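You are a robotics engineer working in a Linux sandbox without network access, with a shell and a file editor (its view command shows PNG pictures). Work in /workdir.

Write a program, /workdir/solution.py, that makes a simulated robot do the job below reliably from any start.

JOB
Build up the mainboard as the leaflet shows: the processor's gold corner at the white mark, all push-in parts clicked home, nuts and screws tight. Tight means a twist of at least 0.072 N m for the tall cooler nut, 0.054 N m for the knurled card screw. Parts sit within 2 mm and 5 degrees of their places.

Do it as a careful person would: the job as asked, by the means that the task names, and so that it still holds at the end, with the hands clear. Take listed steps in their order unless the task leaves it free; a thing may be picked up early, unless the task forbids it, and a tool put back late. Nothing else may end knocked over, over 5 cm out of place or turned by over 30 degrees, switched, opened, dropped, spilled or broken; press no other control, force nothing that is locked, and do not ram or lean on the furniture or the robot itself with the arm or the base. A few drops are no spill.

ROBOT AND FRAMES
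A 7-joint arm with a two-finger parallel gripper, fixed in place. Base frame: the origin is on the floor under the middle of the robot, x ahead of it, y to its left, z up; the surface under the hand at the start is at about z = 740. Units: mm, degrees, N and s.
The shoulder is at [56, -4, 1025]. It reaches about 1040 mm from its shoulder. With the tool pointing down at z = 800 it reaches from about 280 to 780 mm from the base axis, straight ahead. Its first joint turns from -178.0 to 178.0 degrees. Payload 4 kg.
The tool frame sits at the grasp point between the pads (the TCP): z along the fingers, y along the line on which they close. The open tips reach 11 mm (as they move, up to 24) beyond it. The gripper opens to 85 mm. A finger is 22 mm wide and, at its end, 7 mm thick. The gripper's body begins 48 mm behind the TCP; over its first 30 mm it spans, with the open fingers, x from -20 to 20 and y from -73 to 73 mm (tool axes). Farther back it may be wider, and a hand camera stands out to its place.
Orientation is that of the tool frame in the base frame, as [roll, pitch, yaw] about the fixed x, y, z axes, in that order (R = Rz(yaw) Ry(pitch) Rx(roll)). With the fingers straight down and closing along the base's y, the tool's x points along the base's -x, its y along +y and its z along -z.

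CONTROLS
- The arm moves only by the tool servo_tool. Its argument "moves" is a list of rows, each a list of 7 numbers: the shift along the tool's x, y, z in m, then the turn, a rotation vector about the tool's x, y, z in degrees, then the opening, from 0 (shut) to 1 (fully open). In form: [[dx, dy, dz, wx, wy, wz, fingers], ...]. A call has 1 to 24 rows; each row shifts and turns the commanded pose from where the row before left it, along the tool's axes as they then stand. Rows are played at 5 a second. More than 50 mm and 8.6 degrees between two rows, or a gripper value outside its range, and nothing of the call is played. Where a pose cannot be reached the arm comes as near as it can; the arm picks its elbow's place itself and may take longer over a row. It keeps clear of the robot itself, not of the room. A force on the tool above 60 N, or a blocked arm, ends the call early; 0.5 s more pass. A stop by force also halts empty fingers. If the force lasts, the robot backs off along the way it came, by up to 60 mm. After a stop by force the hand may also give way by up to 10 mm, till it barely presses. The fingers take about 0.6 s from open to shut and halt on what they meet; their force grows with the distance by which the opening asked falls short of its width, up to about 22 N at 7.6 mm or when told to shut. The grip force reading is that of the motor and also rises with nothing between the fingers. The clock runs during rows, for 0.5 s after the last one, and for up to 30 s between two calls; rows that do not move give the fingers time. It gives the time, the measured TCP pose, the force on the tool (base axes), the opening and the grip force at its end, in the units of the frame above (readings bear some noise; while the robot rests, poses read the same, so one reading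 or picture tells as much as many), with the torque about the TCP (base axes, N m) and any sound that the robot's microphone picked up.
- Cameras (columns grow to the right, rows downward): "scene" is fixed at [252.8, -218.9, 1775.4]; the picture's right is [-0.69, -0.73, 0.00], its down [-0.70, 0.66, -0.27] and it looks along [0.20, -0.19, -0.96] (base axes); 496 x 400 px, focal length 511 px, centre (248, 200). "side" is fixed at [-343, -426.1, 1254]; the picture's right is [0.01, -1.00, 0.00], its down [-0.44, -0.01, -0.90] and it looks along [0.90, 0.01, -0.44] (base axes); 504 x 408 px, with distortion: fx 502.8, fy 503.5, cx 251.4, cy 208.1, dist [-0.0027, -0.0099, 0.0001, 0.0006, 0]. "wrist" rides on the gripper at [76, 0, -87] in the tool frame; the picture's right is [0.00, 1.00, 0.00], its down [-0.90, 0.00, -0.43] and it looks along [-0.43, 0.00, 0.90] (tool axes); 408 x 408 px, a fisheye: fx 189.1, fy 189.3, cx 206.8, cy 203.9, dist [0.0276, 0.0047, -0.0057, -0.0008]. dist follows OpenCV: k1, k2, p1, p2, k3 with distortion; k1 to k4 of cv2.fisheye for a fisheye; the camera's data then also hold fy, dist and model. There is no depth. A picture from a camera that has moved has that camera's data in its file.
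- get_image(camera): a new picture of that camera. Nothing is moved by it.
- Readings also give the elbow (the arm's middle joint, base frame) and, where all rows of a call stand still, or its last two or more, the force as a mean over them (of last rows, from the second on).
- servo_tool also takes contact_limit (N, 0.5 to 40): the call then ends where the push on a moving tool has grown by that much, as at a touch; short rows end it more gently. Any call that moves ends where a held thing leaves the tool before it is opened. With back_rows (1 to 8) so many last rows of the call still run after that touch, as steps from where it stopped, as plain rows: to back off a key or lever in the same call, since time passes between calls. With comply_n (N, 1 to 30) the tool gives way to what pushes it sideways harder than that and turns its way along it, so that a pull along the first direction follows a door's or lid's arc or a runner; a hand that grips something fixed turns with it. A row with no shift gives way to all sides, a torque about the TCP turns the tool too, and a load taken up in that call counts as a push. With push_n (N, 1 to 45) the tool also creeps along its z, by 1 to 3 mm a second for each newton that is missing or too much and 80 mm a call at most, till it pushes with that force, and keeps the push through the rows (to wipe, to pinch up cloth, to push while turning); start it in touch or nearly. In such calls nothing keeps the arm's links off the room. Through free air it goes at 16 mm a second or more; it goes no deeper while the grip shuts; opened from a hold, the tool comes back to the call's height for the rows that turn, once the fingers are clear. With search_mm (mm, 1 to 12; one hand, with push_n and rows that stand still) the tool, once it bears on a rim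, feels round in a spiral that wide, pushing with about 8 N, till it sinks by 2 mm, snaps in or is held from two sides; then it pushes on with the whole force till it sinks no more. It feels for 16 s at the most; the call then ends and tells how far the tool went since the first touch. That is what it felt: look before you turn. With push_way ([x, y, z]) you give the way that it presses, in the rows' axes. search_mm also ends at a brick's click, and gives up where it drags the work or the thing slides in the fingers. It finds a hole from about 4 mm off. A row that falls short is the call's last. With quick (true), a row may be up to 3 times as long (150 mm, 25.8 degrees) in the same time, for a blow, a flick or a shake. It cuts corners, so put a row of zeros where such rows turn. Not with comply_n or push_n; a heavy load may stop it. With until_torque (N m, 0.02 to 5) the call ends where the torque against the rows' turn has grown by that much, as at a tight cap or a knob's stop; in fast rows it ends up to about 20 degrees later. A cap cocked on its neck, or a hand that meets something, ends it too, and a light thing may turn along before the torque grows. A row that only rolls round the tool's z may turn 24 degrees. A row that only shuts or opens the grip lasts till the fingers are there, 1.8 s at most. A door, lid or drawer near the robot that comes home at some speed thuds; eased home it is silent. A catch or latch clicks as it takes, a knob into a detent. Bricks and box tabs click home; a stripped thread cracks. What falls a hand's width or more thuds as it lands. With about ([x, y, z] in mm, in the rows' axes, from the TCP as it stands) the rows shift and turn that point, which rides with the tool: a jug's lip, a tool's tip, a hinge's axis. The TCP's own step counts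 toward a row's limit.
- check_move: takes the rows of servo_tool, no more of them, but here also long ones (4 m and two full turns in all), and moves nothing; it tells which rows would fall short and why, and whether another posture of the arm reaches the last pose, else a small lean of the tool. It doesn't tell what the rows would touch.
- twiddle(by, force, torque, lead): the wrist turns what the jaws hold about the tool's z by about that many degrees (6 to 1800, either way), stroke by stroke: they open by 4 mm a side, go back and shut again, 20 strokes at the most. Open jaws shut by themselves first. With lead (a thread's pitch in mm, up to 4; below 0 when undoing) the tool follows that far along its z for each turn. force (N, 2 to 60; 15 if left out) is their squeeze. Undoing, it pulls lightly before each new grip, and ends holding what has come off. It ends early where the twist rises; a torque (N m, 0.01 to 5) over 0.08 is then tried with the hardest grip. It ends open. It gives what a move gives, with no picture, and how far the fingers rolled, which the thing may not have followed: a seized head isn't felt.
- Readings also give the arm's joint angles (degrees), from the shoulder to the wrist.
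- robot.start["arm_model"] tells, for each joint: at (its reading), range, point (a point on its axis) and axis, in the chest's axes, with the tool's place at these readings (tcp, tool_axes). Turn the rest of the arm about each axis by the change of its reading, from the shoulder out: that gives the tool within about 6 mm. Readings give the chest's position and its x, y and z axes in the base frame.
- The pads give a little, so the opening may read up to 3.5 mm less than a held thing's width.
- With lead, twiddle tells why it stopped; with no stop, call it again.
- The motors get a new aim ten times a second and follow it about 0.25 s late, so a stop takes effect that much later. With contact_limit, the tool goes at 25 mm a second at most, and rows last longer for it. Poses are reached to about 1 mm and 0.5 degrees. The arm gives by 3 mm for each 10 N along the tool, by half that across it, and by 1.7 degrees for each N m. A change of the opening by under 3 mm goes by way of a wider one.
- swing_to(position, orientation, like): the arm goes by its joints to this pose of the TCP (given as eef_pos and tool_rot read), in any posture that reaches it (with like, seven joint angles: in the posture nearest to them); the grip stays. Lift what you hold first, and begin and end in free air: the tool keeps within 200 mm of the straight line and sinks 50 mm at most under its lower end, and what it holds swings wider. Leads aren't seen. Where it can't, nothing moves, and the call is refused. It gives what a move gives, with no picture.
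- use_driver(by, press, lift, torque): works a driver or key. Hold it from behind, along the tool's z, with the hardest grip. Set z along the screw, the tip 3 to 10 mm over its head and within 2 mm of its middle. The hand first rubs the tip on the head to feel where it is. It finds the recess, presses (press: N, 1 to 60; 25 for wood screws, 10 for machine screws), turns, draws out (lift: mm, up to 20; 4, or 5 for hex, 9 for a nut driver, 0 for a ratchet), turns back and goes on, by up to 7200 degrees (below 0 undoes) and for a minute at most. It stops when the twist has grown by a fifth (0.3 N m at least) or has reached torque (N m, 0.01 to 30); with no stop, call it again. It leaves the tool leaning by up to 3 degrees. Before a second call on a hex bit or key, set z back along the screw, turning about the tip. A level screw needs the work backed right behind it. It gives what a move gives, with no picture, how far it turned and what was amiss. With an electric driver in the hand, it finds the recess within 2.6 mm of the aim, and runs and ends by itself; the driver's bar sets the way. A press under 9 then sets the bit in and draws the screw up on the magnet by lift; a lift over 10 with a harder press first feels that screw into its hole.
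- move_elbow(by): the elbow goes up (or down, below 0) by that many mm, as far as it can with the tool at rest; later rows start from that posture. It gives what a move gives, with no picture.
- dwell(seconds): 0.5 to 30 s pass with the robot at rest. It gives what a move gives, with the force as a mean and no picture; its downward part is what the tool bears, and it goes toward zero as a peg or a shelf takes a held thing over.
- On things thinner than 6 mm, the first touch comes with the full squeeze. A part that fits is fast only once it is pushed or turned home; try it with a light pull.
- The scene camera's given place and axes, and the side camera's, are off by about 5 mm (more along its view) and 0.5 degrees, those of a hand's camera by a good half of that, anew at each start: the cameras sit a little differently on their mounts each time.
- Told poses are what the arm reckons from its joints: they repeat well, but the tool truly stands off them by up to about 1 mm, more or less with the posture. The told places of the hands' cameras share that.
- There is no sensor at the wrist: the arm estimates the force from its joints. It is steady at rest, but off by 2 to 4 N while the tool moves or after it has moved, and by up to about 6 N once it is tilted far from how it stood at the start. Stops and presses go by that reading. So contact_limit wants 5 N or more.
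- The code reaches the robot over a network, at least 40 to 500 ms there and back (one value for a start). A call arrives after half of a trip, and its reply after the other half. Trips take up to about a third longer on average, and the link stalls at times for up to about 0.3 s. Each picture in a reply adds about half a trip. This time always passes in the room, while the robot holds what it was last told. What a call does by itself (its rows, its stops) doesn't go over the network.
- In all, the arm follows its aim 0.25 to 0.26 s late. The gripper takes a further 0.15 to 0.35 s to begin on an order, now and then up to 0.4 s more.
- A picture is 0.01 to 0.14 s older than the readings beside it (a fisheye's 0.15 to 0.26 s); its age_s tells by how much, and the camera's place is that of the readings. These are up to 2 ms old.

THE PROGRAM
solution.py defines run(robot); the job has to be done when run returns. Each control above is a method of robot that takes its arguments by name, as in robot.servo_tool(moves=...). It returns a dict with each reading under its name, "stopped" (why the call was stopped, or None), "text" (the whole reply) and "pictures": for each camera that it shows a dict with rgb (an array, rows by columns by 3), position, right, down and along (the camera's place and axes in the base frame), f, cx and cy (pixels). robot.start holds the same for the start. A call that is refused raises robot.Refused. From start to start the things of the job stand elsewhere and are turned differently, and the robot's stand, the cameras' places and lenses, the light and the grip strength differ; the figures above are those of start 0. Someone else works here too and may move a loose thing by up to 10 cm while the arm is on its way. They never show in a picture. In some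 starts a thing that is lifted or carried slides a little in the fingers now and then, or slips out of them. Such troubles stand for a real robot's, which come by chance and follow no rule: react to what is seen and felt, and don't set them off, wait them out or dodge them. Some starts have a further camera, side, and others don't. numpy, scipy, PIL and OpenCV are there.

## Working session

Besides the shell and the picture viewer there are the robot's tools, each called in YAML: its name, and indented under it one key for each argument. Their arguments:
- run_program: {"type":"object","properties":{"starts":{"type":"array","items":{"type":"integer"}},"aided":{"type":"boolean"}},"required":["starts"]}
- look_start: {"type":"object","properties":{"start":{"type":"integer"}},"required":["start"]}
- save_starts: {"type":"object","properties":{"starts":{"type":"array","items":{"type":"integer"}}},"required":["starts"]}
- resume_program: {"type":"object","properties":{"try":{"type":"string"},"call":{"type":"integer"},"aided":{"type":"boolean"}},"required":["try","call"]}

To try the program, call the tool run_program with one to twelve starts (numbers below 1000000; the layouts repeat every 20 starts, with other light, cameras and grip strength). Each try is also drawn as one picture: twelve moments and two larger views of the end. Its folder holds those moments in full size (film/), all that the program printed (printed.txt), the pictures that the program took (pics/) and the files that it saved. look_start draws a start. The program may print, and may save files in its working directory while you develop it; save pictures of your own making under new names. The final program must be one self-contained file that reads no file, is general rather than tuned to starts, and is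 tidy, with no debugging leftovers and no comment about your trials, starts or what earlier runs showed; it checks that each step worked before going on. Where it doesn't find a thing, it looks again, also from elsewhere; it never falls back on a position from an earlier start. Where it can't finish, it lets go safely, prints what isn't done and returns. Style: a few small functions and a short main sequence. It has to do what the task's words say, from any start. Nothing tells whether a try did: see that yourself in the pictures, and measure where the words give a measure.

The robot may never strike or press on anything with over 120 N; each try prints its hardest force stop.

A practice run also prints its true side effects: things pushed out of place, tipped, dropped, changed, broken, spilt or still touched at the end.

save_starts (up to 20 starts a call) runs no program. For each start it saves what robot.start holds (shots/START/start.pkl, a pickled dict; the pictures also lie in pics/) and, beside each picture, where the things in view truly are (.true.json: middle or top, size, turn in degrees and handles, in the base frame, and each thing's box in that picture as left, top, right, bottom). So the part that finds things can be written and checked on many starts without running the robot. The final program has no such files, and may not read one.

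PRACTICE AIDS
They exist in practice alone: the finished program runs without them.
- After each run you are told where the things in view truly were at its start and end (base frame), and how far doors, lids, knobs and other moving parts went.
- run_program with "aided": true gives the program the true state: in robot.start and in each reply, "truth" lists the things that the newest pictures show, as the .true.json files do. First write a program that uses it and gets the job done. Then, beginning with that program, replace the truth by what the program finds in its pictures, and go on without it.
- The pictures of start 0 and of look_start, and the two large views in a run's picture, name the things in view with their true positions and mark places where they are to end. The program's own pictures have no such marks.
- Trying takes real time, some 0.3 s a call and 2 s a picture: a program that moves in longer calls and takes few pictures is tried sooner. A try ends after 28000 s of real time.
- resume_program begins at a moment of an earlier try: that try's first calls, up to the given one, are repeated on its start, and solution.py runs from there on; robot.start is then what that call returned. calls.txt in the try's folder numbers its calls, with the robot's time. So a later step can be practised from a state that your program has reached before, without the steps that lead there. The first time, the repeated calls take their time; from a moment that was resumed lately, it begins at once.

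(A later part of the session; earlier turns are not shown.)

```bash
cd /workdir; cat src/e_world.py src/f_find.py
```

```text
# ---------------------------------------------------------------- the work place

class World:
    """The arm, and what is known about the things round it."""

    def __init__(self, robot):
        self.arm, self.lens = Arm(robot), Lens(robot.start['pictures']['wrist'])
        self.mount, self.gain, self.level, self.held = np.eye(4), np.ones(3), 740, None
        self.board, self.table, self.leaflet = Thing('board', BOARD), Thing('table', None), Thing('leaflet', LEAFLET)
        self.furniture = {kind.name: Thing(kind.name, kind.shape, None, kind) for kind in FURNITURE}
        self.parts = [Thing(kind.name, kind.shape, None, kind, 'home' if kind.homes[0] and not kind.twist else 'loose')
                      for kind in PARTS for _ in kind.seats]
        self.things = [self.board, self.table, self.leaflet, Thing('floor', FLOOR, np.eye(4)), *self.furniture.values(), *self.parts]

    def others(self, *apart):
        return [thing for thing in self.things if thing.pose is not None and thing not in apart]

    def carried(self, tool):
        """The hand at a tool pose, and what it holds."""
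        load = [self.held[0].at(tool @ self.held[1])] if self.held else []
        return [self.arm.hand().at(tool), *load]

    def room(self, tools):
        """How far the hand and what it holds stay from everything else at these tool poses."""
        obstacles = Obstacles(self.others(self.held and self.held[0]))
        return min(obstacles.room(thing) for tool in tools for thing in self.carried(tool))

    def raised(self, tool, height):
        """The pose lifted till all that the arm carries is that high above the table."""
        lowest = min(carry(thing.pose, thing.shape.hull)[:, 2].min() for thing in self.carried(tool))
        return self.arm.within_reach(pose(max(self.level + height - lowest, 0) * Z) @ tool)

    def route(self, target):
        """Poses over the hand and over the target, no higher than it takes, and whether a straight move may join them."""
        arm, routes = self.arm, []
        for height in range(50, 300, 15):
            start, end = self.raised(arm.aim, height), self.raised(target, height)
            path = between(start, end, 16)
            postures = [arm.posture(tool)[0] for tool in path]
            straight = (all(angles is not None for angles in postures) and abs(np.diff(postures, axis=0)).max() < 20
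                        and abs(postures[0] - arm.reply['joint angles']).max() < 25)
            if not straight:
                first = arm.reply['joint angles'] if postures[0] is None else postures[0]
                path = [arm.tool_at(angles) for angles in np.linspace(first, postures[-1], 16)]
            routes.append((self.room(path), start, end, straight))
            if routes[-1][0] > 15:
                break
        return max(routes, key=lambda route: route[0])[1:]

    def travel(self, target):
        """Up, across and down to the target."""
        arm = self.arm
        for attempt in range(3):
            start, end, straight = self.route(target)
            if straight and not attempt:
                arrived = arm.glide(start, end, target)
            else:
                arm.glide(start)
                arrived = not arm.reply['stopped'] and arm.swing(end) and arm.glide(target)
            if arrived:
                return
            if arm.reply['stopped']:
                break
            arm.settle()
        raise Trouble('the arm did not get where it was sent')

    def snap(self):
        self.arm.settle()
        picture = self.arm.robot.get_image(camera='wrist')['pictures']['wrist']
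        return View(picture, self.arm.hand(), self.lens, self.mount, self.gain)

    def look(self, point, yaw, distance, tilt=0):
        """A picture of a point from that far above it, the camera facing `yaw` from the fingers."""
        tool = pointing_down(yaw) @ spin(Y, tilt)
        tool[:3, 3] = point - tool[:3, :3] @ (CAMERA + distance * Z)
        while self.room([self.arm.within_reach(tool)]) < 20:
            tool[2, 3] += 15
        self.travel(self.arm.within_reach(tool))
        return self.snap()

    def bearing(self, point):
        return np.degrees(np.arctan2(*(point - self.arm.shoulder)[1::-1]))

    def look_closely(self, thing):
        point = thing.centre()
        return [self.look(point, self.bearing(point) + turn, 135 + thing.shape.radius / 2, -32) for turn in (-75, 75)]

    def spots(self, middle, radius, count=30000):
        """Random spots just above the table, round a point."""
        spots = np.c_[rng.uniform(-radius, radius, (count, 2)) + middle[:2], self.level + rng.uniform(5, 35, count)]
        return spots[norm(spots[:, :2] - middle[:2], axis=1) < radius]


def guess_gain(rgb):
    """A first white balance, from all that has the hue of the table."""
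    rgb = rgb.reshape(-1, 3).astype(float)
    wood = (rgb[:, 0] > 100) & (rgb[:, 0] > 1.1 * rgb[:, 1]) & (rgb[:, 0] > 1.45 * rgb[:, 2])
    return PAINTS['wood'][1] / np.median(rgb[wood], axis=0) * 1.1 if wood.sum() > 500 else np.ones(3)


def find_board(world):
    """Looks for the board where the first picture suggests it, and then all round the robot."""
    arm, board = world.arm, world.board
    picture = arm.reply['pictures']['wrist']
    world.gain = guess_gain(picture['rgb'])
    view = View(picture, arm.hand(), world.lens, world.mount, world.gain)
    spots = world.spots(arm.shoulder, 900)
    hint = np.median(Finder(BOARD, [view], []).guesses(spots, [np.eye(4)])[:, :3, 3], axis=0)
    for yaw in world.bearing(hint) + np.array([0, -45, 45, -90, 90]):
        view = world.look(carry(spin(Z, yaw), (540, 0, world.level)) + arm.shoulder * (X + Y), yaw, 420)
        world.gain = guess_gain(view.rgb)
        view.correct(world.mount, world.gain)
        finder = Finder(BOARD, [view], [])
        board.pose = finder.climb(finder.guesses(spots, [pose(world.level * Z)]), (30, 30, 0, 0, 0, 15))[0]
        if fit(board, [view], [], (10, 10, 5, 0.5, 0.5, 3)) > 0.22 and finder.rate(board.pose[None])[1][0] > 5000:
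            return view
    raise Trouble('the board was not found')


def survey(world):
    """Pictures of the whole work place, and of the board from all sides."""
    def look(x, y, turn, distance, tilt=0):
        return world.look(carry(world.board.pose, (x, y, 0)), yaw_of(world.board.pose) + 90 + turn, distance, tilt)
    views = [look(0, -10, -90, 230, -20), look(0, -10, 90, 230, -20)]
    views += [look(x, -130, 0, 280) for x in (310, 110, -110, -310)]
    views += [look(x, 120, 0, 280, 10) for x in (-310, -110, 110, 310)]
    return views + [look(x, y, turn, 160, -20) for x, y, turn in ((60, 50, -90), (-60, 50, -90), (-60, -50, 90), (60, -50, 90))]


def adjust(world, views):
    """Moves the camera on the hand, and the board, till the board's edges and the finger pads fit in all the views."""
    board, drift = world.board, np.zeros(12)
    stiffness = np.diag(1 / np.square([4, 4, 4, 0.5, 0.5, 0.5, 10, 10, 1, 0.01, 0.01, 3]))
    for reach in (14, 8, 5, 2.5, 1.5, 1.5):
        edges, slopes, centre = [], [], board.centre()
        for view in views[:4 if reach > 3 else None]:
            found = [find_edges(view, board, [], reach), find_edges(view, Thing('pads', PADS, view.hand.pose), [], reach)]
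            for seen, on_board in zip(found[:1 + (reach < 2)], (1, 0)):
                edges.append(seen)
                slopes.append(np.c_[-seen.slopes(view.eye) @ np.kron(np.eye(2), view.pose[:3, :3]), on_board * seen.slopes(centre)])
        change = solve(edges, slopes, stiffness, drift, reach)[0]
        drift += change
        world.mount = world.mount @ pose(change[:3], change[3:6])
        board.pose = pose(centre + change[6:9], change[9:]) @ pose(-centre) @ board.pose
        for view in views:
            view.correct(world.mount, world.gain)


def calibrate(world, views):
    """Finds the camera's true place and the board's pose; only then do the first two views, from the sides, agree with the rest."""
    first = pose((*world.board.pose[:2, 3], world.level), Z * yaw_of(world.board.pose))
    for scatter in (0, *[3] * 11):
        world.mount, world.board.pose = pose(rng.normal(0, scatter, 3)), first
        for view in views:
            view.correct(world.mount, world.gain)
        adjust(world, views)
        agreements = [agreement(world.board, [view], []) for view in views]
        if min(agreements[:2]) > 0.75 * np.median(agreements[2:]):
            world.level = world.board.pose[2, 3]
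            return
    raise Trouble('the pictures of the board do not agree with each other')


def measure_table(world, views):
    """The table reaches as far as wood is seen; the leaflet stands where the wood ends behind the board."""
    steps = np.arange(-600, 600, 4)
    grid = np.dstack([*np.meshgrid(steps, steps), np.zeros((len(steps),) * 2)])
    votes = []
    for view in views:
        where = view.index(carry(world.board.pose, grid))
        shown = view.render([world.board])[0][where] > 5000
        votes.append(shown * np.sign(paint_odds()[view.code[where], list(PAINTS).index('wood')] - 1))
    wood = np.sign(np.sum(votes, axis=0))
    left, front = (steps[np.cumsum(near.clip(-0.2, 1).sum(0)).argmin() + 1] for near in (wood[100:190], wood[:150, 60:240].T))
    world.table.shape, world.table.pose = Shape(box('wood', left, 600, front, 600, -25, 0), step=20), world.board.pose
    fit(world.table, views, world.others(world.table), (10, 10, 0.1, 0.01, 0.01, 0.3), (8, 4, 2))
    lines = []
    for yaw in np.arange(-40, 41, 1.5):
        along, behind = np.moveaxis(carry(spin(Z, -yaw), grid[90:211, 90:211])[..., :2], 2, 0)
        stencil = (abs(along) < 210) * (abs(behind) < 25) * -np.sign(behind)
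        match = cv2.filter2D(wood, -1, stencil) * (grid[..., 1] > 160)
        lines.append((match.max(), yaw, match.argmax()))
    _, yaw, place = max(lines)
    world.leaflet.pose = world.board.pose @ pose(grid.reshape(-1, 3)[place], yaw * Z) @ spin(X, -28.4)
    fit(world.leaflet, views, world.others(world.leaflet), (20, 10, 0.1, 0.05, 0.05, 3), (12, 6, 3))


# ---------------------------------------------------------------- finding the things

SEARCH_ORDER = [('graphics card',), ('network card',), ('processor sink',), ('fan',), ('regulator sink',), ('chipset sink',),
                ('memory card',), ('processor',), ('nut', 'screw', 'beeper', 'coin cell')]
SURE, DOUBTFUL = 0.06, 0.025


def resting(shape, turn, level):
    """The shape turned that way, with its lowest point at that level."""
    return pose((level - carry(pose(turn=turn), shape.hull)[:, 2].min()) * Z, turn)


def homes(world, kind):
    name, places = kind.homes
    return [world.furniture[name].pose @ pose(place) for place in places]


def send_home(world):
    """Puts the untouched parts onto their places on the tray and the rack."""
    for kind in PARTS:
        for part, home in zip([part for part in world.parts if part.kind is kind], homes(world, kind)):
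            if part.state == 'home':
                part.pose = home


def refit(thing, views, others, reaches):
    """Fits a thing that rests on something; a flat one stays flat."""
    tilt = 4 if 'card' in thing.name or abs(thing.pose[2, 2]) < 0.999 else 0.3
    return fit(thing, views, others, (3, 3, 3 if thing.kind.seats else 0.1, tilt, tilt, 4), reaches)


def variants(kind, frame, others, askew):
    """The ways in which a thing could lie about where a pose has it."""
    shape, middle = kind.shape, pose(kind.shape.middle[0])
    if not shape.rod.all():
        return [frame @ middle @ turn @ inv(middle) for turn in CUBE_TURNS
                if (askew or turn[2, 2] > 0.9) and np.allclose(abs(turn[:3, :3]) @ shape.half[0], shape.half[0], 0.5)]
    centre = carry(frame, shape.centre)
    grounds = centre[2] + 500 - cast(others, centre + 500 * Z, unit(np.array([X, Y, -X, -Y]) * 6 - 500 * Z))[0]
    stances = [spin(Z, yaw) @ resting(shape, turn, ground) for ground in {grounds.min().round(), grounds.max().round()}
               for turn in kind.stances for yaw in range(0, 360, 90 if turn is ON_BACK else 360)]
    return [pose((centre - carry(stance, shape.centre)) * (X + Y)) @ stance for stance in stances]


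def candidates(world, kind, finder, others, askew):
    """The poses of a thing that suit the colours best, at a few places."""
    shape, table, small = kind.shape, world.table, kind.shape.rod.all()
    spots = carry(table.pose, rng.uniform((*table.shape.low[0, :2], 2), (520, 350, 45), (100000, 3)))
    stride, tilt = 2 + shape.radius / 6, 20 * (askew and not small)
    rise = 30 if askew else 12 * bool(kind.seats)
    freedom = np.array([stride, stride, rise / 4, tilt, tilt, np.degrees(stride / shape.radius)])
    guesses = finder.guesses(spots, [resting(shape, turn, world.level) for turn in kind.stances], rise)
    places = finder.climb(guesses, freedom, 10 + tilt // 2, 15 if small else 4)
    poses = np.array([variant for place in places for variant in variants(kind, place, others, askew)])
    for share in np.linspace(0, 1, 8):
        poses = finder.improved(poses, freedom * ((1, 1, 0, 0, 0, 2) if small else 0.4), share)
    return list(finder.distinct(poses, 60 if small else 16, 5 if small else 16))


def dot_votes(frame, views, others):
    """How many more of the views show the light dot on a beeper's top than show a plain top."""
    angles, top, votes = np.linspace(0, 2 * np.pi, 12), carry(frame, 14.5 * Z), 0
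    rings = carry(frame, [np.c_[radius * np.cos(angles), radius * np.sin(angles), [14.5] * 12] for radius in (0.7, 1.8, 3.8)])
    for view in views:
        free = view.render(others)[0][view.index(top)]
        if unit(view.eye - top) @ frame[:3, 2] > 0.45 and norm(view.eye - top) < min(free + 3, 350):
            grey = sample(view.image, view.project(rings)).mean(2)
            votes += np.sign(grey[:2].max() - np.median(grey[2]) - 15)
    return votes


def plausible(thing, views, others, obstacles):
    """From 0 to 1, whether the thing could rest as it is, and whether a beeper has its dot at the right end."""
    odds = (1 - 0.3 * (thing.pose[2, 2] < 0.9)) / (1 + (obstacles.room(thing, enough=10) / min(thing.shape.radius / 4, 6)) ** 2)
    if thing.name == 'beeper':
        top, bottom = (dot_votes(thing.pose @ end, views, others) for end in (np.eye(4), pose(14.5 * Z, ON_HEAD)))
        odds *= 1 if top > 0 else 0.4 if top == 0 and bottom <= 0 else 0.15
    return odds


def placings(world, things, views, others):
    """Things of one kind in many poses, each marked for how well it suits colours and edges and could rest there."""
    kind, known = things[0].kind, [thing.pose for thing in things if thing.pose is not None]
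    finder, obstacles = Finder(kind.shape, views, others), Obstacles(others)
    at_home = [home for home in homes(world, kind) if all(norm((home - other.pose)[:3, 3]) > 5 for other in others)]
    askew, small = 'card' in kind.name or any(thing.state == 'lost' for thing in things), kind.shape.rod.all()

    def placed(frame):
        tried = things[0].at(frame)
        tried.views = sorted(views, key=lambda view: norm(view.eye - tried.centre()) + 500 * (not view.shows(tried.centre())))[:4]
        match = refit(tried, tried.views, others, (3, 1.5) if small else (8, 4, 2, 1.5))
        (gain,), (cover,) = finder.rate(tried.pose[None])
        odds = plausible(tried, views, others, obstacles)
        for home in at_home:
            if norm((tried.pose - home)[:3, 3] * (1, 1, 0.5)) < 3 and tried.pose[2, 2] > 0.99:
                odds, tried.pose[2, 3] = 1.5, home[2, 3]
        tried.mark = match ** 2 * odds * max(gain + 0.8 * cover, 0.01 * cover) / kind.shape.skin()[3]
        return tried

    found = [placed(frame) for frame in at_home + known + candidates(world, kind, finder, others, askew)]
    if not small:
        found += map(placed, variants(kind, max(found, key=lambda tried: tried.mark).pose, others, False))
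    for rank in (3, 2, 1, 0, 0) * 4 * int(askew and not small):
        near = sorted(found, key=lambda tried: -tried.mark)[rank % len(found)].pose
        found.append(placed(finder.shaken(near[None], np.array([4, 4, 4, 8, 8, 5]))[0, 1 + len(found) % 2]))
    return found


def search(world, things, views):
    """Shares the best poses out among things that look alike, no two at one place."""
    others, found = world.others(*things), []
    for name in dict.fromkeys(thing.name for thing in things):
        found += placings(world, [thing for thing in things if thing.name == name], views, others)
    found.sort(key=lambda tried: -tried.mark)
    marks, best = np.zeros((len(things), len(found))), {}
    for tried in reversed(found):
        place = next(n for n, first in enumerate(found) if norm(first.centre() - tried.centre()) < 14 + 0.3 * tried.shape.radius)
        for n in np.flatnonzero([thing.kind is tried.kind for thing in things]):
            marks[n, place], best[n, place] = np.sqrt(tried.mark * tried.shape.skin()[3]) + 1, tried
    for n, place in zip(*linear_sum_assignment(marks, maximize=True)):
        tried = best.get((n, place), things[n])
        things[n].pose, things[n].views, things[n].mark = tried.pose, tried.views, tried.mark


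def make_sure(world, group, views):
    """Looks closely at each of these things and searches again while any is in doubt; gives the views with the new ones."""
    seen = []
    for _ in range(4):
        unseen = [part for part in group if part.kind.seats and all(norm(part.centre() - point) > 30 for point in seen)]
        doubtful = group if unseen else [part for part in group if part.mark < SURE]
        for part in sorted(unseen, key=lambda part: world.bearing(part.centre())):
            views, seen = views + world.look_closely(part), [*seen, part.centre()]
        if doubtful:
            search(world, doubtful, views)
    return views


def find_furniture(world, views):
    rack = world.furniture['rack']
    for thing in list(world.furniture.values()) * 2:
        search(world, [thing], views)
    rack.shape, rack.pose = RACK, rack.pose @ spin(Z, 180 * (rack.pose[:3, 0] @ world.board.pose[:3, 0] < 0))
    send_home(world)


def take_stock(world, views, wanted=SEARCH_ORDER):
    """Finds those of the wanted parts that lie loose."""
    groups = [[part for part in world.parts if part.name in names and part.state in ('loose', 'lost')] for names in wanted]
    for group in filter(None, groups):
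        search(world, group, views)
    for group in groups:
        views = make_sure(world, group, views)


def look_round(world):
    """Finds the board, the table and all things on it."""
    views = [find_board(world), *survey(world)]
    calibrate(world, views[1:11])
    measure_table(world, views[:11])
    world.gain = white_balance(views[:11], [world.board, world.table])
    for view in views:
        view.correct(world.mount, world.gain)
    find_furniture(world, views)
    take_stock(world, views)


def find_again(world, part):
    """Looks for a part round where it last was and, failing that, over the whole work place."""
    point, part.state, world.arm.opening = np.append(part.centre()[:2], world.level + 10), 'lost', OPEN
    views = [world.look(point, world.bearing(point) + turn, 220, -20) for turn in (-90, 0, 90)]
    search(world, [part], views)
    if part.mark > DOUBTFUL:
        views = make_sure(world, [part], views)
    if part.mark < SURE or norm(part.centre() - point) > 130:
        take_stock(world, views + survey(world), [names for names in SEARCH_ORDER if part.name in names])
    part.state = 'loose'


def fins_lie_across(sink, view):
    steps = np.linspace(-14, 14, 57)
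    top = carry(sink.pose, np.dstack([*np.meshgrid(steps, steps), np.full((57, 57), sink.shape.high[0, 2])]))
    grey = sample(view.image, view.project(top)).sum(2)
    return np.diff(grey.mean(1)).std() > np.diff(grey.mean(0)).std()


def confirm(world, part, views):
    """Fits the part, or what it stands on, anew with these pictures; tells whether they show it there."""
    fitted = world.furniture[part.kind.homes[0]] if part.state == 'home' else part
    before = fitted.pose
    refit(fitted, [*views, *fitted.views[:2]], world.others(fitted), (2.5, 1.5) if fitted.views else (8, 4, 2, 1.5))
    send_home(world)
    match = fit(part.at(part.pose), views, world.others(part), (1, 1, 0.3, 0.3, 0.3, 0.5), (1.5,))
    upended = part.name == 'beeper' and part.pose[2, 2] > 0.9 and dot_votes(part.pose, views, world.others(part)) < 0
    if upended or match < (0.25 if fitted is part else 0.1):
        fitted.pose = before
        return False
    if part.name == 'chipset sink' and fins_lie_across(part, views[0]):
        part.pose = part.pose @ spin(Z, 90)
    fitted.views = fitted.views or views
    return True
```

```bash
cd /workdir; cat src/g_plan.py
```

```text
# ---------------------------------------------------------------- choosing grasps

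@dataclass
class Access:
    """How the hand gets at a part that rests at `frame`.

    It comes along `way`, opened to `opening`, and leaves with the part through the tool poses `out` and then upward."""
    frame: np.ndarray
    grasp: Grasp
    tool: np.ndarray
    opening: float
    way: np.ndarray
    cost: float
    blockers: list
    seat: bool
    out: tuple = ()


class Planner:
    """Finds grasps that suit both where a part is and where it is to go."""

    def __init__(self, world, part, seat=None, fixed=()):
        self.world, self.part, self.kind = world, part, part.kind
        self.goals = [seat @ spin(Z, turn) for turn in np.arange(0, 360, part.kind.repeat) if seat is not None]
        self.obstacles = Obstacles(world.others(part))
        self.movable = np.array([thing.state not in ('', 'seated') and thing not in fixed for thing in self.obstacles.owner])
        touching = self.obstacles.gaps(part, enough=2)
        self.leeway = np.where(touching > -3, touching - 1, -np.inf)

    def rising(self, thing):
        return self.obstacles.gaps(thing, 150 * Z, 6)

    def access(self, frame, grasp, budget=np.inf, seat=False, trapped=False):
        """The best access with this grasp, if there is one that costs less than the budget."""
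        arm, part, best = self.world.arm, self.part.at(frame), None
        if frame[2, :3] @ grasp.tool[:3, 2] > 0.35:
            return None
        tool, strain = arm.eased(frame @ grasp.tool, 0 if seat else 7)
        closed = Thing('hand', hand(round(grasp.width)), tool)
        if strain >= budget or self.obstacles.gaps(closed, enough=1)[~self.movable].min() < -0.3:
            return None
        hit = self.rising(part) < (np.minimum(self.leeway, 0) - 0.5 if frame is self.part.pose else 0.5)
        leaving = self.obstacles.gaps(closed, enough=6) if trapped else self.rising(closed)
        length = 35 if arm.posture(pose(35 * Z) @ tool)[1] < 3 else 20
        ways = [tool[:3, 2] * length] + [-length * Z] * int(-0.999 < tool[2, 2] < -0.5)
        for way, play in itertools.product(ways, (6, 3)):
            opened = Thing('hand', hand(round(min(grasp.width + 2 * play, OPEN))), tool)
            ends = sum(arm.posture(pose(shift) @ tool)[1] for shift in (-way, 20 * Z))
            cost = strain + ends / 6 + (play < 6) + (way is not ways[0]) * 0.3
            if cost >= budget or Obstacles([part]).room(opened, -way, 2) < 1:
                continue
            gaps = np.min([leaving, self.obstacles.gaps(opened, -way, 6), self.rising(opened.at(pose(-way) @ tool))], axis=0)
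            blocked = self.movable & (hit | (gaps < 1))
            blockers, room = list(dict.fromkeys(self.obstacles.owner[blocked])), gaps[~blocked].min()
            cost += 2 / (max(room, 0) + 0.5) + 12 * len(blockers)
            if room > -0.3 and cost < budget:
                best, budget = Access(frame, grasp, tool, grasp.width + 2 * play, way, cost, blockers, seat), cost
        return best

    def best(self, pairs, budget=np.inf, most=np.inf, seat=False):
        """Of pairs of a pose and (cost, grasp), the cheapest access and its whole cost."""
        found = None
        for frame, (cost, grasp) in pairs:
            access = cost < budget and self.access(frame, grasp, min(budget - cost, most), seat)
            if access:
                found, budget = access, cost + access.cost
        return found, budget

    def escape(self, pick):
        """Grows a random tree of moves till one lets the part rise; gives the tool poses that lead there."""
        closed = Thing('hand', hand(round(pick.grasp.width)), pick.tool)
        limits = [(self.part, self.leeway), (closed, self.obstacles.gaps(closed, enough=2) - 0.5)]

        def free(frame, way):
            change = frame @ inv(pick.frame)
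            return self.world.arm.posture(change @ pick.tool)[1] < 4 and all(
                (self.obstacles.gaps(thing.at(change @ thing.pose), way, 2) >= limit).all() for thing, limit in limits)

        marks, middle = self.part.shape.marks, pose(self.part.shape.centre)
        paths, places = [[pick.frame]], [carry(pick.frame, marks)]
        for _ in range(900):
            aim = nudged(pick.frame @ middle, rng.normal((0, 0, 20), (40, 40, 20)), rng.normal(0, 15, 3)) @ inv(middle)
            distances = norm(np.array(places) - carry(aim, marks), axis=2).max(1)
            path = paths[distances.argmin()]
            steps = between(path[-1], aim, int(distances.min() / 2) + 2)[1:16]
            steps = list(itertools.takewhile(lambda frame: free(frame, 0 * Z), steps))
            if steps:
                paths.append(path + steps[-1:])
                places.append(carry(steps[-1], marks))
                if free(steps[-1], 150 * Z):
                    return [frame @ inv(pick.frame) @ pick.tool for frame in paths[-1][1:]]
        return None

    def picks(self, costs=None):
        """The accesses to the part where it lies, the best first, given what each grasp costs."""
        part, picks, budget = self.part, [], np.inf
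        costs = costs or {grasp: grasp.cost for grasp in self.kind.grasps}
        trapped = (self.rising(part) < np.minimum(self.leeway, 0) - 0.5)[~self.movable].any()
        for grasp in sorted(costs, key=costs.get):
            pick = costs[grasp] < budget and self.access(part.pose, grasp, budget - costs[grasp], trapped=trapped)
            if pick:
                pick.cost += 2.5 * sum(grasp.like(other) for other in part.missed)
                picks.append(pick)
                budget = min(budget, costs[grasp] + pick.cost + 6)
        picks.sort(key=lambda pick: costs[pick.grasp] + pick.cost)
        if not trapped:
            return picks
        for pick in picks[:8]:
            pick.out = self.escape(pick)
            if pick.out:
                return [pick]
        return []

    def rests(self, count):
        """Places to put the part down: on the table, with an edge over the table's rim, or in the tray's wide holes."""
        world, kind, shape = self.world, self.kind, self.part.shape
        left, front = world.table.shape.low[0, :2]
        if kind.name == 'screw':
            yield from (world.furniture['tray'].pose @ pose((x, y, 10), turn * Z)
                        for x, y, _ in PART['nut'].homes[1] for turn in range(0, 360, 20))
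        for _ in range(count):
            turn = kind.stances[rng.integers(len(kind.stances) - kind.thin)]
            drop = 4.5 * (kind.name == 'screw' and self.part.pose[2, 2] < -0.7)
            roll = spin(Z, 22.5 * rng.integers(16) * shape.rod.all())
            frame, place = resting(shape, turn, drop) @ roll, rng.uniform((left, front), (500, 200))
            if kind.thin and rng.random() < 0.8:
                frame = spin(Z, 90 * rng.integers(4) - yaw_of(frame)) @ frame
                frame[:2, 3] = place[0], front - min(15, 0.45 * shape.radius) - carry(frame, shape.corners[0])[:, 1].min()
            else:
                frame = spin(Z, rng.uniform(0, 360)) @ frame
                frame[:2, 3] += np.maximum(place, np.add((left, front), 30 + shape.radius)) - carry(frame, shape.centre)[:2]
            spots = carry(frame, shape.hull)
            if spots[:, 0].min() > left + 5 and abs(spots[:, 0]).min() > 160:
                yield world.table.pose @ frame

    def steep(self, grasp):
        return grasp.tool[2, 2] < (-0.998 if self.kind.twist else -0.6)

    def seating(self, firsts):
        """The best access to the seat with one of these grasps."""
        return self.best(((goal, first) for first in firsts if self.steep(first[1]) for goal in self.goals), seat=True)[0]

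    @cached_property
    def hands(self):
        grasps = self.kind.grasps
        return np.array([carry(grasp.tool, hand(round(grasp.width)).hull) for grasp in grasps]), np.array([grasp.tool[:3] for grasp in grasps])

    def usable(self, stance, level):
        """The grasps that keep the hand off the table, or could take a thin part over the table's rim."""
        hulls, tools = self.hands
        axes = stance[2, :3] @ tools
        clear = (hulls @ stance[2, :3]).min(1) + stance[2, 3] > level - 0.3
        return list(itertools.compress(self.kind.grasps, clear | self.kind.thin & (abs(axes[:, 1]) > 0.9)))

    @cached_property
    def outlook(self):
        """For each grasp its cost, with that of the changes of grasp that lead from it to the seat."""
        kind, shape = self.kind, self.part.shape
        changes = {grasp: 0 for grasp in filter(self.steep, kind.grasps)
                   if not self.goals or any(self.access(goal, grasp, 20, True) for goal in self.goals)}
        groups = [self.usable(resting(shape, turn, 0) @ spin(Z, roll), 0) for turn in kind.stances[:len(kind.stances) - kind.thin]
                  for roll in np.arange(0, 360, 22.5 if shape.rod.all() else 360)]
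        for count in range(1, 5):
            changes = {grasp: count for group in groups if any(grasp in changes for grasp in group) for grasp in group} | changes
        return {grasp: grasp.cost + 12 * changes.get(grasp, 5) for grasp in kind.grasps}

    def best_rest(self, firsts):
        """A rest that one of the first grasps reaches, and from which the part is best taken on."""
        part, level, found, budget = self.part, self.world.level, None, np.inf
        above = Obstacles([thing for thing in self.world.others(part) if thing is not self.world.table])
        for rest in self.rests(1500):
            room = above.room(part.at(rest), enough=50) if rest[2, 3] < level + 8 or not self.kind.twist else 50
            cost = norm(carry(rest, part.shape.centre) - part.centre()) / 150 + (50 - room) / 20
            if room > 8 and cost < budget:
                lasts = sorted(((self.outlook[grasp], grasp) for grasp in self.usable(rest, level)), key=lambda last: last[0])[:60]
                put, more = self.best(((rest, first) for first in firsts), budget - cost - lasts[0][0], 10) if lasts else (None, 0)
                if put:
                    last, rest_cost = self.best(((rest, last) for last in lasts), budget - cost - more, 8)
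                    if last:
                        found, budget = put, cost + more + rest_cost
        return found

    def destination(self, firsts):
        """An access with one of the first grasps to where the part goes next: the seat if possible, or else a rest."""
        put = self.seating(firsts) or self.best_rest(firsts)
        if not put:
            raise Trouble(f'there is no place to put the {self.part.name} down')
        return put

    def plan(self):
        """An access where the part is, and one with the same grasp where it goes next."""
        def firsts():
            return [(grasp.cost + pick.cost, grasp) for grasp, pick in picks.items()]

        picks = {pick.grasp: pick for pick in self.picks()}
        if not picks:
            raise Trouble(f'there is no way to grasp the {self.part.name}')
        put = self.seating(firsts())
        if not put:
            picks = {pick.grasp: pick for pick in [*self.picks(self.outlook)[:24], *list(picks.values())[:8]]}
            put = self.destination(firsts())
        return picks[put.grasp], put


def shut_in(world, part, seat):
    """The loose parts that would be much harder to grasp with this one in its seat."""
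    def hardship():
        return np.array([min((pick.grasp.cost + pick.cost for pick in Planner(world, other).picks()), default=99) for other in near])

    near = [other for other in world.parts if other.state == 'loose' and other is not part
            and Obstacles([part.at(seat)]).room(other, enough=70) < 70]
    before, now = hardship(), (part.pose, part.state)
    part.pose, part.state = seat, 'seated'
    after, (part.pose, part.state) = hardship(), now
    return list(itertools.compress(near, after > before + 3))
```

```bash
cd /workdir; cat src/h_act.py; cat w/dev_spy.py w/dev_layout.py
```

```text
# ---------------------------------------------------------------- moving the parts

def gap_between(shape, first, second):
    return norm(carry(first, shape.marks) - carry(second, shape.marks), axis=1).max()


def bed_down(world, part):
    """Sets a part that lies on the table exactly onto it, and a lying rod's x axis level."""
    frame = part.pose
    if part.shape.rod.all() and abs(frame[2, 2]) < 0.9:
        frame = frame @ spin(Z, np.degrees(np.arctan2(-frame[2, 0], frame[2, 1])))
    height = carry(frame, part.shape.hull)[:, 2].min() - world.level
    part.pose = pose(-height * Z * (height < 1.2)) @ frame


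def let_go(world, access):
    arm = world.arm
    arm.grip(access.opening)
    world.held = None
    arm.glide(pose(-access.way) @ arm.aim)


def close_on(world, part, pick, tool):
    """Brings the open fingers to the tool pose and shuts them on the part, a little deeper after misses."""
    arm, tool = world.arm, tool @ pose(0.7 * min(len(part.missed), 2) * Z)
    part.missed += (pick.grasp,)
    arm.glide(pose(-pick.way) @ tool)
    arm.correct()
    if arm.glide(tool, contact_limit=9):
        arm.correct()
    if norm((arm.tcp - tool)[:3, 3]) < 3:
        arm.grip(0)
    if abs(arm.width - pick.grasp.width) > 3 or arm.width < EMPTY:
        let_go(world, pick)
        raise Trouble(f'the hand missed the {part.name}')
    off = inv(arm.tcp) @ part.pose @ pick.grasp.tool
    world.held, part.state = (part, pose(off[:3, 3] * (X + Z), turn_of(off) * Y) @ inv(pick.grasp.tool)), 'loose'


def lift(world, part):
    """Lifts what the hand holds, rocking it gently where it is caught."""
    arm, top = world.arm, world.arm.aim[2, 3] + 25
    for attempt in range(12):
        if arm.glide(pose((top - arm.aim[2, 3]) * Z) @ arm.aim, contact_limit=15):
            return
        side = carry(spin(Z, 90 * attempt), X)
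        arm.glide(nudged(arm.aim, 4 * side, 6 * np.cross(Z, side)), contact_limit=15)
    raise Trouble(f'the {part.name} is caught')


def pick_up(world, part, pick, wary):
    """Grasps and lifts the part; declines if a last look shows that it lies otherwise than planned."""
    arm = world.arm
    arm.opening = pick.opening
    world.travel(arm.within_reach(pose(30 * Z - pick.way) @ pick.tool))
    if not confirm(world, part, [world.snap()]) and wary:
        raise Trouble(f'the {part.name} is not where it was')
    if gap_between(part.shape, part.pose, pick.frame) > 3:
        return False
    change = part.pose @ inv(pick.frame)
    close_on(world, part, pick, change @ pick.tool)
    for tool in pick.out:
        arm.glide(change @ tool, contact_limit=20)
    lift(world, part)
    part.missed = ()
    return True


def look_at_held(world, view):
    """Measures how the part sits in the fingers; tells how far it has slid there."""
    (part, in_hand), tcp = world.held, world.arm.tcp
    if world.arm.width < EMPTY:
        raise Trouble(f'the {part.name} is no longer in the hand')
    part.pose, tries = tcp @ in_hand, []
    pivot = 0.5 if np.ptp(carry(in_hand, part.shape.hull)[:, 2]) < 7 else 8
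    for attempt in range(12):
        slip = rng.normal(size=(2, 3)) * ((4, 0, 4), (0, pivot, 0)) * (attempt > 1)
        slack = (1.5, 0.3, 4, 0.5, pivot, 0.5) if attempt else (0.6, 0.3, 0.45, 0.5, pivot / 5, 0.5)
        seen = part.at(tcp @ pose(*slip) @ in_hand)
        match = fit(seen, [view], world.others(part), slack, (8, 4, 2, 1.5), tcp[:3, :3])
        slide = gap_between(part.shape, seen.pose, part.pose)
        tries.append((match - slide / 200, slide, seen.pose))
        if match > 0.2 and slide < 2:
            break
    match, slide, frame = max(tries, key=lambda tried: tried[0])
    if match < 0.19:
        return 0
    part.pose, world.held = frame, (part, inv(tcp) @ frame)
    return slide


def choose_anew(world, seat):
    """Where the held part can go next, as it now sits in the fingers."""
    part, in_hand = world.held
    return Planner(world, part, seat, world.parts).destination([(0, Grasp(inv(in_hand), world.arm.width, 0))])


def bring_over(world, put, seat):
    """Carries the part to just over where it goes, choosing anew if it has slid; gives the access as it is now seen."""
    arm, part = world.arm, world.held[0]
    for remaining in (3, 2, 1, 0):
        height = part.kind.depths[0] if put.seat else 4
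        world.travel(arm.within_reach(pose((height + 20) * Z) @ put.frame @ inv(world.held[1])))
        view = world.snap()
        if look_at_held(world, view) < 2.5 or not remaining:
            break
        put = choose_anew(world, seat)
    anchor = world.board if put.seat else world.furniture['tray']
    seen = anchor.at(anchor.pose)
    if norm(anchor.centre() - part.centre()) < anchor.shape.radius:
        fit(seen, [view], world.others(anchor), (1, 1, 0.3, 0.05, 0.05, 0.3), (2.5, 1.5))
    put.tool = seen.pose @ inv(anchor.pose) @ put.frame @ inv(world.held[1])
    arm.glide(pose((height + 3) * Z) @ put.tool, contact_limit=8)
    arm.correct()
    return put


def set_down(world, part, put):
    arm = world.arm
    arm.glide(pose(0.3 * Z) @ put.tool, contact_limit=6)
    part.pose, part.views = arm.tcp @ world.held[1], ()
    let_go(world, put)
    if not confirm(world, part, world.look_closely(part)):
        raise Trouble(f'the {part.name} did not stay where it was put')


def insert(world, part, put):
    """Feels the held part into its seat and pushes it home; tells whether it went in, and lifts it out again if not."""
    arm, kind = world.arm, part.kind

    def entered():
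        off = (arm.tcp - put.tool)[:3, 3]
        return arm.latched or off[2] < kind.depths[1] and norm(off[:2]) < (2.5 if kind.twist else 8)

    arm.latched, idle = False, arm.force
    arm.glide(pose(-6 * Z) @ put.tool, contact_limit=6)
    if not arm.latched and (kind.click or kind.twist or not entered()):
        arm.push(kind.click or 8, search_mm=4)
    if kind.click and entered() and not arm.latched:
        arm.push(kind.click)
    inside = entered()
    arm.ease(idle)
    if not inside:
        arm.glide(pose(20 * Z) @ arm.aim, contact_limit=15)
    return inside


def press(world, part):
    """Presses a part home with the tips of the shut fingers."""
    arm, top = world.arm, (part.kind.middle, 0, part.shape.high[:2, 2].max())
    touches = [(part.pose, (grasp.cost, grasp)) for grasp in pinches(top, 0, (-3,), (90, 60, 120))]
    touch = Planner(world, part, fixed=world.parts).best(touches)[0]
    if touch:
        arm.opening = 0
        world.travel(pose(10 * Z) @ touch.tool)
        arm.correct()
        arm.glide(pose(-6 * Z) @ touch.tool, contact_limit=6)
        for force in (15, 28, 42):
            if not arm.latched:
                arm.push(force)
        arm.glide(pose(20 * Z) @ arm.aim)


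def tighten(world, part):
    """Turns a nut or screw till the twist rises well past what is asked for; tells whether it did."""
    arm = world.arm
    for _ in range(3):
        arm.read(arm.robot.twiddle(by=1300, force=15, torque=1.7 * part.kind.twist, lead=0.5))
        arm.aim = arm.tcp
        if arm.reply['stopped']:
            return 'twist' in arm.reply['stopped']
    return False


def sits(world, part):
    """Whether close pictures show the part in its seat."""
    views, seen, board = world.look_closely(part), part.at(part.pose), world.board.at(world.board.pose)
    fit(board, views, world.others(world.board), (1, 1, 1, 0.1, 0.1, 0.2), (2.5, 1.5))
    match = fit(seen, views, world.others(part), (3, 3, 3, 3, 3, 4))
    off = inv(part.pose) @ world.board.pose @ inv(board.pose) @ seen.pose
    return match > 0.25 and norm(off[:3, 3]) < 1.8 and norm(turn_of(off)) < 2.5


def fasten(world, part, put, seat):
    """Makes a part fast that has entered its seat, and checks that it is."""
    arm, kind = world.arm, part.kind
    part.pose, part.views = seat, ()
    tight = kind.twist and tighten(world, part)
    let_go(world, put)
    if kind.click and not arm.latched:
        press(world, part)
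    if not (arm.latched if kind.click else tight if kind.twist else sits(world, part)):
        raise Trouble(f'the {part.name} did not go home')
    part.state = 'seated'


def deliver(world, part, put, seat):
    """Takes the held part into its seat, or to a rest if that was chosen or the part will not enter."""
    for remaining in (2, 1, 0, 0):
        put = bring_over(world, put, seat)
        if not put.seat:
            return set_down(world, part, put)
        if insert(world, part, put):
            return fasten(world, part, put, seat)
        if not remaining:
            put, seat = choose_anew(world, None), None


def free_hand(world):
    """Lowers whatever the hand still holds till it touches, opens and rises."""
    arm = world.arm
    arm.settle()
    if world.held:
        (part, in_hand), world.held = world.held, None
        if arm.width > EMPTY:
            arm.glide(pose((world.level - carry(arm.tcp @ in_hand, part.shape.hull)[:, 2].min()) * Z) @ arm.aim, contact_limit=6)
        part.pose, part.views = arm.tcp @ in_hand, ()
        arm.grip(arm.width + 12)
    arm.glide(world.raised(arm.aim, 150))


def move(world, part, seat, waiting=()):
    """Moves the part into its seat, by way of rests where needed; with no seat, just out of the way of the waiting ones."""
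    mishaps, wary = 0, True
    for _ in range(20):
        blockers = []
        try:
            bed_down(world, part)
            pick, put = Planner(world, part, seat, waiting).plan()
            blockers = pick.blockers + put.blockers + (shut_in(world, part, seat) if put.seat else [])
            if not blockers and pick_up(world, part, pick, wary):
                deliver(world, part, put, seat)
                if seat is None or part.state == 'seated':
                    return
                wary = True
        except Trouble as trouble:
            mishaps, wary = mishaps + 1, False
            if mishaps > 7:
                raise
            print(f'{trouble}; looking again')
            free_hand(world)
            find_again(world, part)
        if blockers:
            move(world, blockers[0], None, (*waiting, part))
    raise Trouble(f'the {part.name} could not be brought to its place')


def run(robot):
    world = World(robot)
    try:
        look_round(world)
        for part, (x, y, z, yaw) in zip(world.parts, [seat for kind in PARTS for seat in kind.seats]):
            move(world, part, world.board.pose @ pose((x, y, z), yaw * Z))
    except (Trouble, robot.Refused) as trouble:
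        print(f'Stopped: {trouble}. Not done:', ', '.join(part.name for part in world.parts if part.state != 'seated'))
    free_hand(world)
import pickle,time,traceback
LOG=open('log.txt','w'); EVENTS=[]
np.set_printoptions(precision=1,suppress=True,linewidth=200)
def log(*a): print(*a,file=LOG,flush=True)
class Spy:
    def __init__(s,robot): s.robot=robot; s.start=robot.start; s.Refused=robot.Refused; s.last=robot.start; s.shots=[]; s.n=0; s.world=None
    def __getattr__(s,name):
        def call(**k):
            if s.last['clock']>CAP: raise Cap('time cap')
            try: r=getattr(s.robot,name)(**k); s.n+=1
            except s.Refused as e: log('   REFUSED',name,str(e)[:200]); raise
            if name=='get_image':
                s.shots.append(({a:(cv2.imencode('.png',b)[1] if a=='rgb' else b) for a,b in r['pictures']['wrist'].items()},{k:v for k,v in s.last.items() if k not in('pictures','arm_model','truth')},r.get('truth')))
                log(f'   #{s.n} picture {len(s.shots)-1}')
            else:
                s.last=r; w=s.world; p=np.array(r['eef_pos'])
                if w and w.board.pose is not None: p=carry(inv(w.board.pose),p)
                t=' | '.join(l for l in r['text'].split('\n') if l.split(':')[0] not in('clock','eef_pos','tool_rot','ft_force','torque','grip_width','gripper_force','joint angles','elbow','chest position','chest axes','mean force',"joints allow a turn about the tool's z of",'truth'))
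                t=t.replace("the force on the tool changed by as much as was asked; the commanded pose now lies on the row's line, as far along as the tool got",'contact')
                log(f"   #{s.n} t{r['clock']:.0f} {name} {len(k.get('moves',[]))}",{a:b for a,b in k.items() if a not in('moves','position','orientation','like','seconds','push_way')} or '',p,'F',np.array(r['ft_force']),'Tz',r['torque'][2],'w',r['grip_width'],'j3 %.0f'%r['joint angles'][2],t[:500])
            return r
        return call
SPY=None
def snapshot(tag,part,n=1,**k):
    w=SPY.world; EVENTS.append(dict(tag=tag,name=part.name,pose=part.pose,shots=list(range(len(SPY.shots)-n,len(SPY.shots))),things=[(t.name,t.pose,t.state) for t in w.things],**k))
def wrap(name):
    def deco(g):
        f=globals()[name]; globals()[name]=lambda *a,**k:g(f,*a,**k)
    return deco
def onboard(v): return SPY.world.board.pose[:3,:3].T@v
@wrap('confirm')
def _(f,world,part,views):
    b=part.pose; r=f(world,part,views)
    q=fit(part.at(part.pose),views,world.others(part),(1,1,.3,.3,.3,.5),(1.5,))
    log(f'confirm {part.name} {r} q{q:.2f} moved',onboard(part.centre()-part.at(b).centre()),turn_of(part.pose@inv(b))); snapshot('confirm',part,len(views),before=b,ok=r); return r
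@wrap('look_at_held')
def _(f,world,view):
    part,before=world.held
    try: r=f(world,view)
    finally: snapshot('held',part,before=before)
    log(f'held {part.name} slide {r:.1f} q{agreement(part,[view],world.others(part)):.2f}',carry(world.held[1],part.shape.centre)-carry(before,part.shape.centre),turn_of(world.held[1]@inv(before))); return r
@wrap('sits')
def _(f,world,part):
    r=f(world,part); log('sits',part.name,r); snapshot('sits',part,2); return r
@wrap('take_stock')
def _(f,world,views,*a):
    f(world,views,*a); snapshot('stock',world.board,len(SPY.shots)); log('stock; cpu %.0f'%time.process_time(),[(t.name[:4],round(1000*t.mark)) for t in world.things if t.mark])
@wrap('find_again')
def _(f,world,part):
    log('TROUBLE',part.name); n=len(SPY.shots); f(world,part); snapshot('again',part,len(SPY.shots)-n); log('found',part.name,carry(inv(world.board.pose),part.centre()),part.pose[2,:3].round(2).tolist(),'mark %.0f'%(1000*part.mark))
@wrap('insert')
def _(f,world,part,put):
    log('INSTALL',part.name,'seat tool at',carry(inv(world.board.pose),put.tool[:3,3]),'z',onboard(put.tool[:3,2]).round(2).tolist()); r=f(world,part,put); log('entered',r); return r
@wrap('fasten')
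def _(f,world,part,put,seat):
    f(world,part,put,seat); log('DONE',part.name,'t%.0f'%SPY.last['clock'])
_print=print
def print(*a,**k):
    _print(*a,**k)
    if 'file' not in k: log('SAID',*a)
class Cap(Exception): pass
CAP=2700
_plan=Planner.plan
def plan(self):
    t0=time.process_time(); pick,put=_plan(self); B=inv(self.world.board.pose)
    log(f'PLAN {self.part.name}',carry(B,self.part.centre()),'up',self.part.pose[2,:3].round(2).tolist(),'->','seat' if put.seat else carry(B@put.frame,self.part.shape.centre),f'cost {pick.grasp.cost:.1f}+{pick.cost:.1f}+{put.cost:.1f} w{pick.grasp.width:.1f} z',(B@pick.tool)[:3,2].round(2).tolist(),'out',len(pick.out),[b.name for b in pick.blockers+put.blockers],f'cpu {time.process_time()-t0:.0f}')
    return pick,put
Planner.plan=plan
_world=World.__init__
def _init(self,robot): _world(self,robot); robot.world=self
World.__init__=_init
def dump():
    w=SPY.world
    pickle.dump(dict(shots=SPY.shots,events=EVENTS,mount=w.mount,gain=w.gain,table=(w.table.shape.low,w.table.shape.high) if w.table.shape else None,things=[(t.name,t.pose,t.state) for t in w.things],start={k:v for k,v in SPY.start.items()}),open('rec.pkl','wb'))
@wrap('run')
def _(f,robot):
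    global SPY
    SPY=Spy(robot)
    try: f(SPY)
    except Cap: print('CAP; not done:',[p.name for p in SPY.world.parts if p.state!='seated'])
    except Exception: print(traceback.format_exc()[-600:])
    print('t%.0f'%SPY.last['clock']); log('cpu',time.process_time()); dump()
def layout(w): return int(norm(np.array([[232, -521, 677, -290], [105, -576, 549, -306], [84, -539, 548, -310], [59, -573, 479, -306], [92, -616, 514, -341], [125, -487, 550, -237], [168, -578, 620, -307], [197, -557, 621, -305], [126, -556, 563, -320], [40, -583, 479, -307], [149, -492, 585, -201], [125, -486, 551, -250], [105, -586, 533, -304], [214, -467, 656, -200], [99, -583, 537, -303], [83, -632, 549, -377], [119, -582, 550, -306], [196, -561, 658, -316], [91, -521, 515, -270], [191, -470, 655, -199]])-np.r_[w.furniture['tray'].pose[:2,3],w.furniture['stand'].pose[:2,3]],axis=1).argmin())
```

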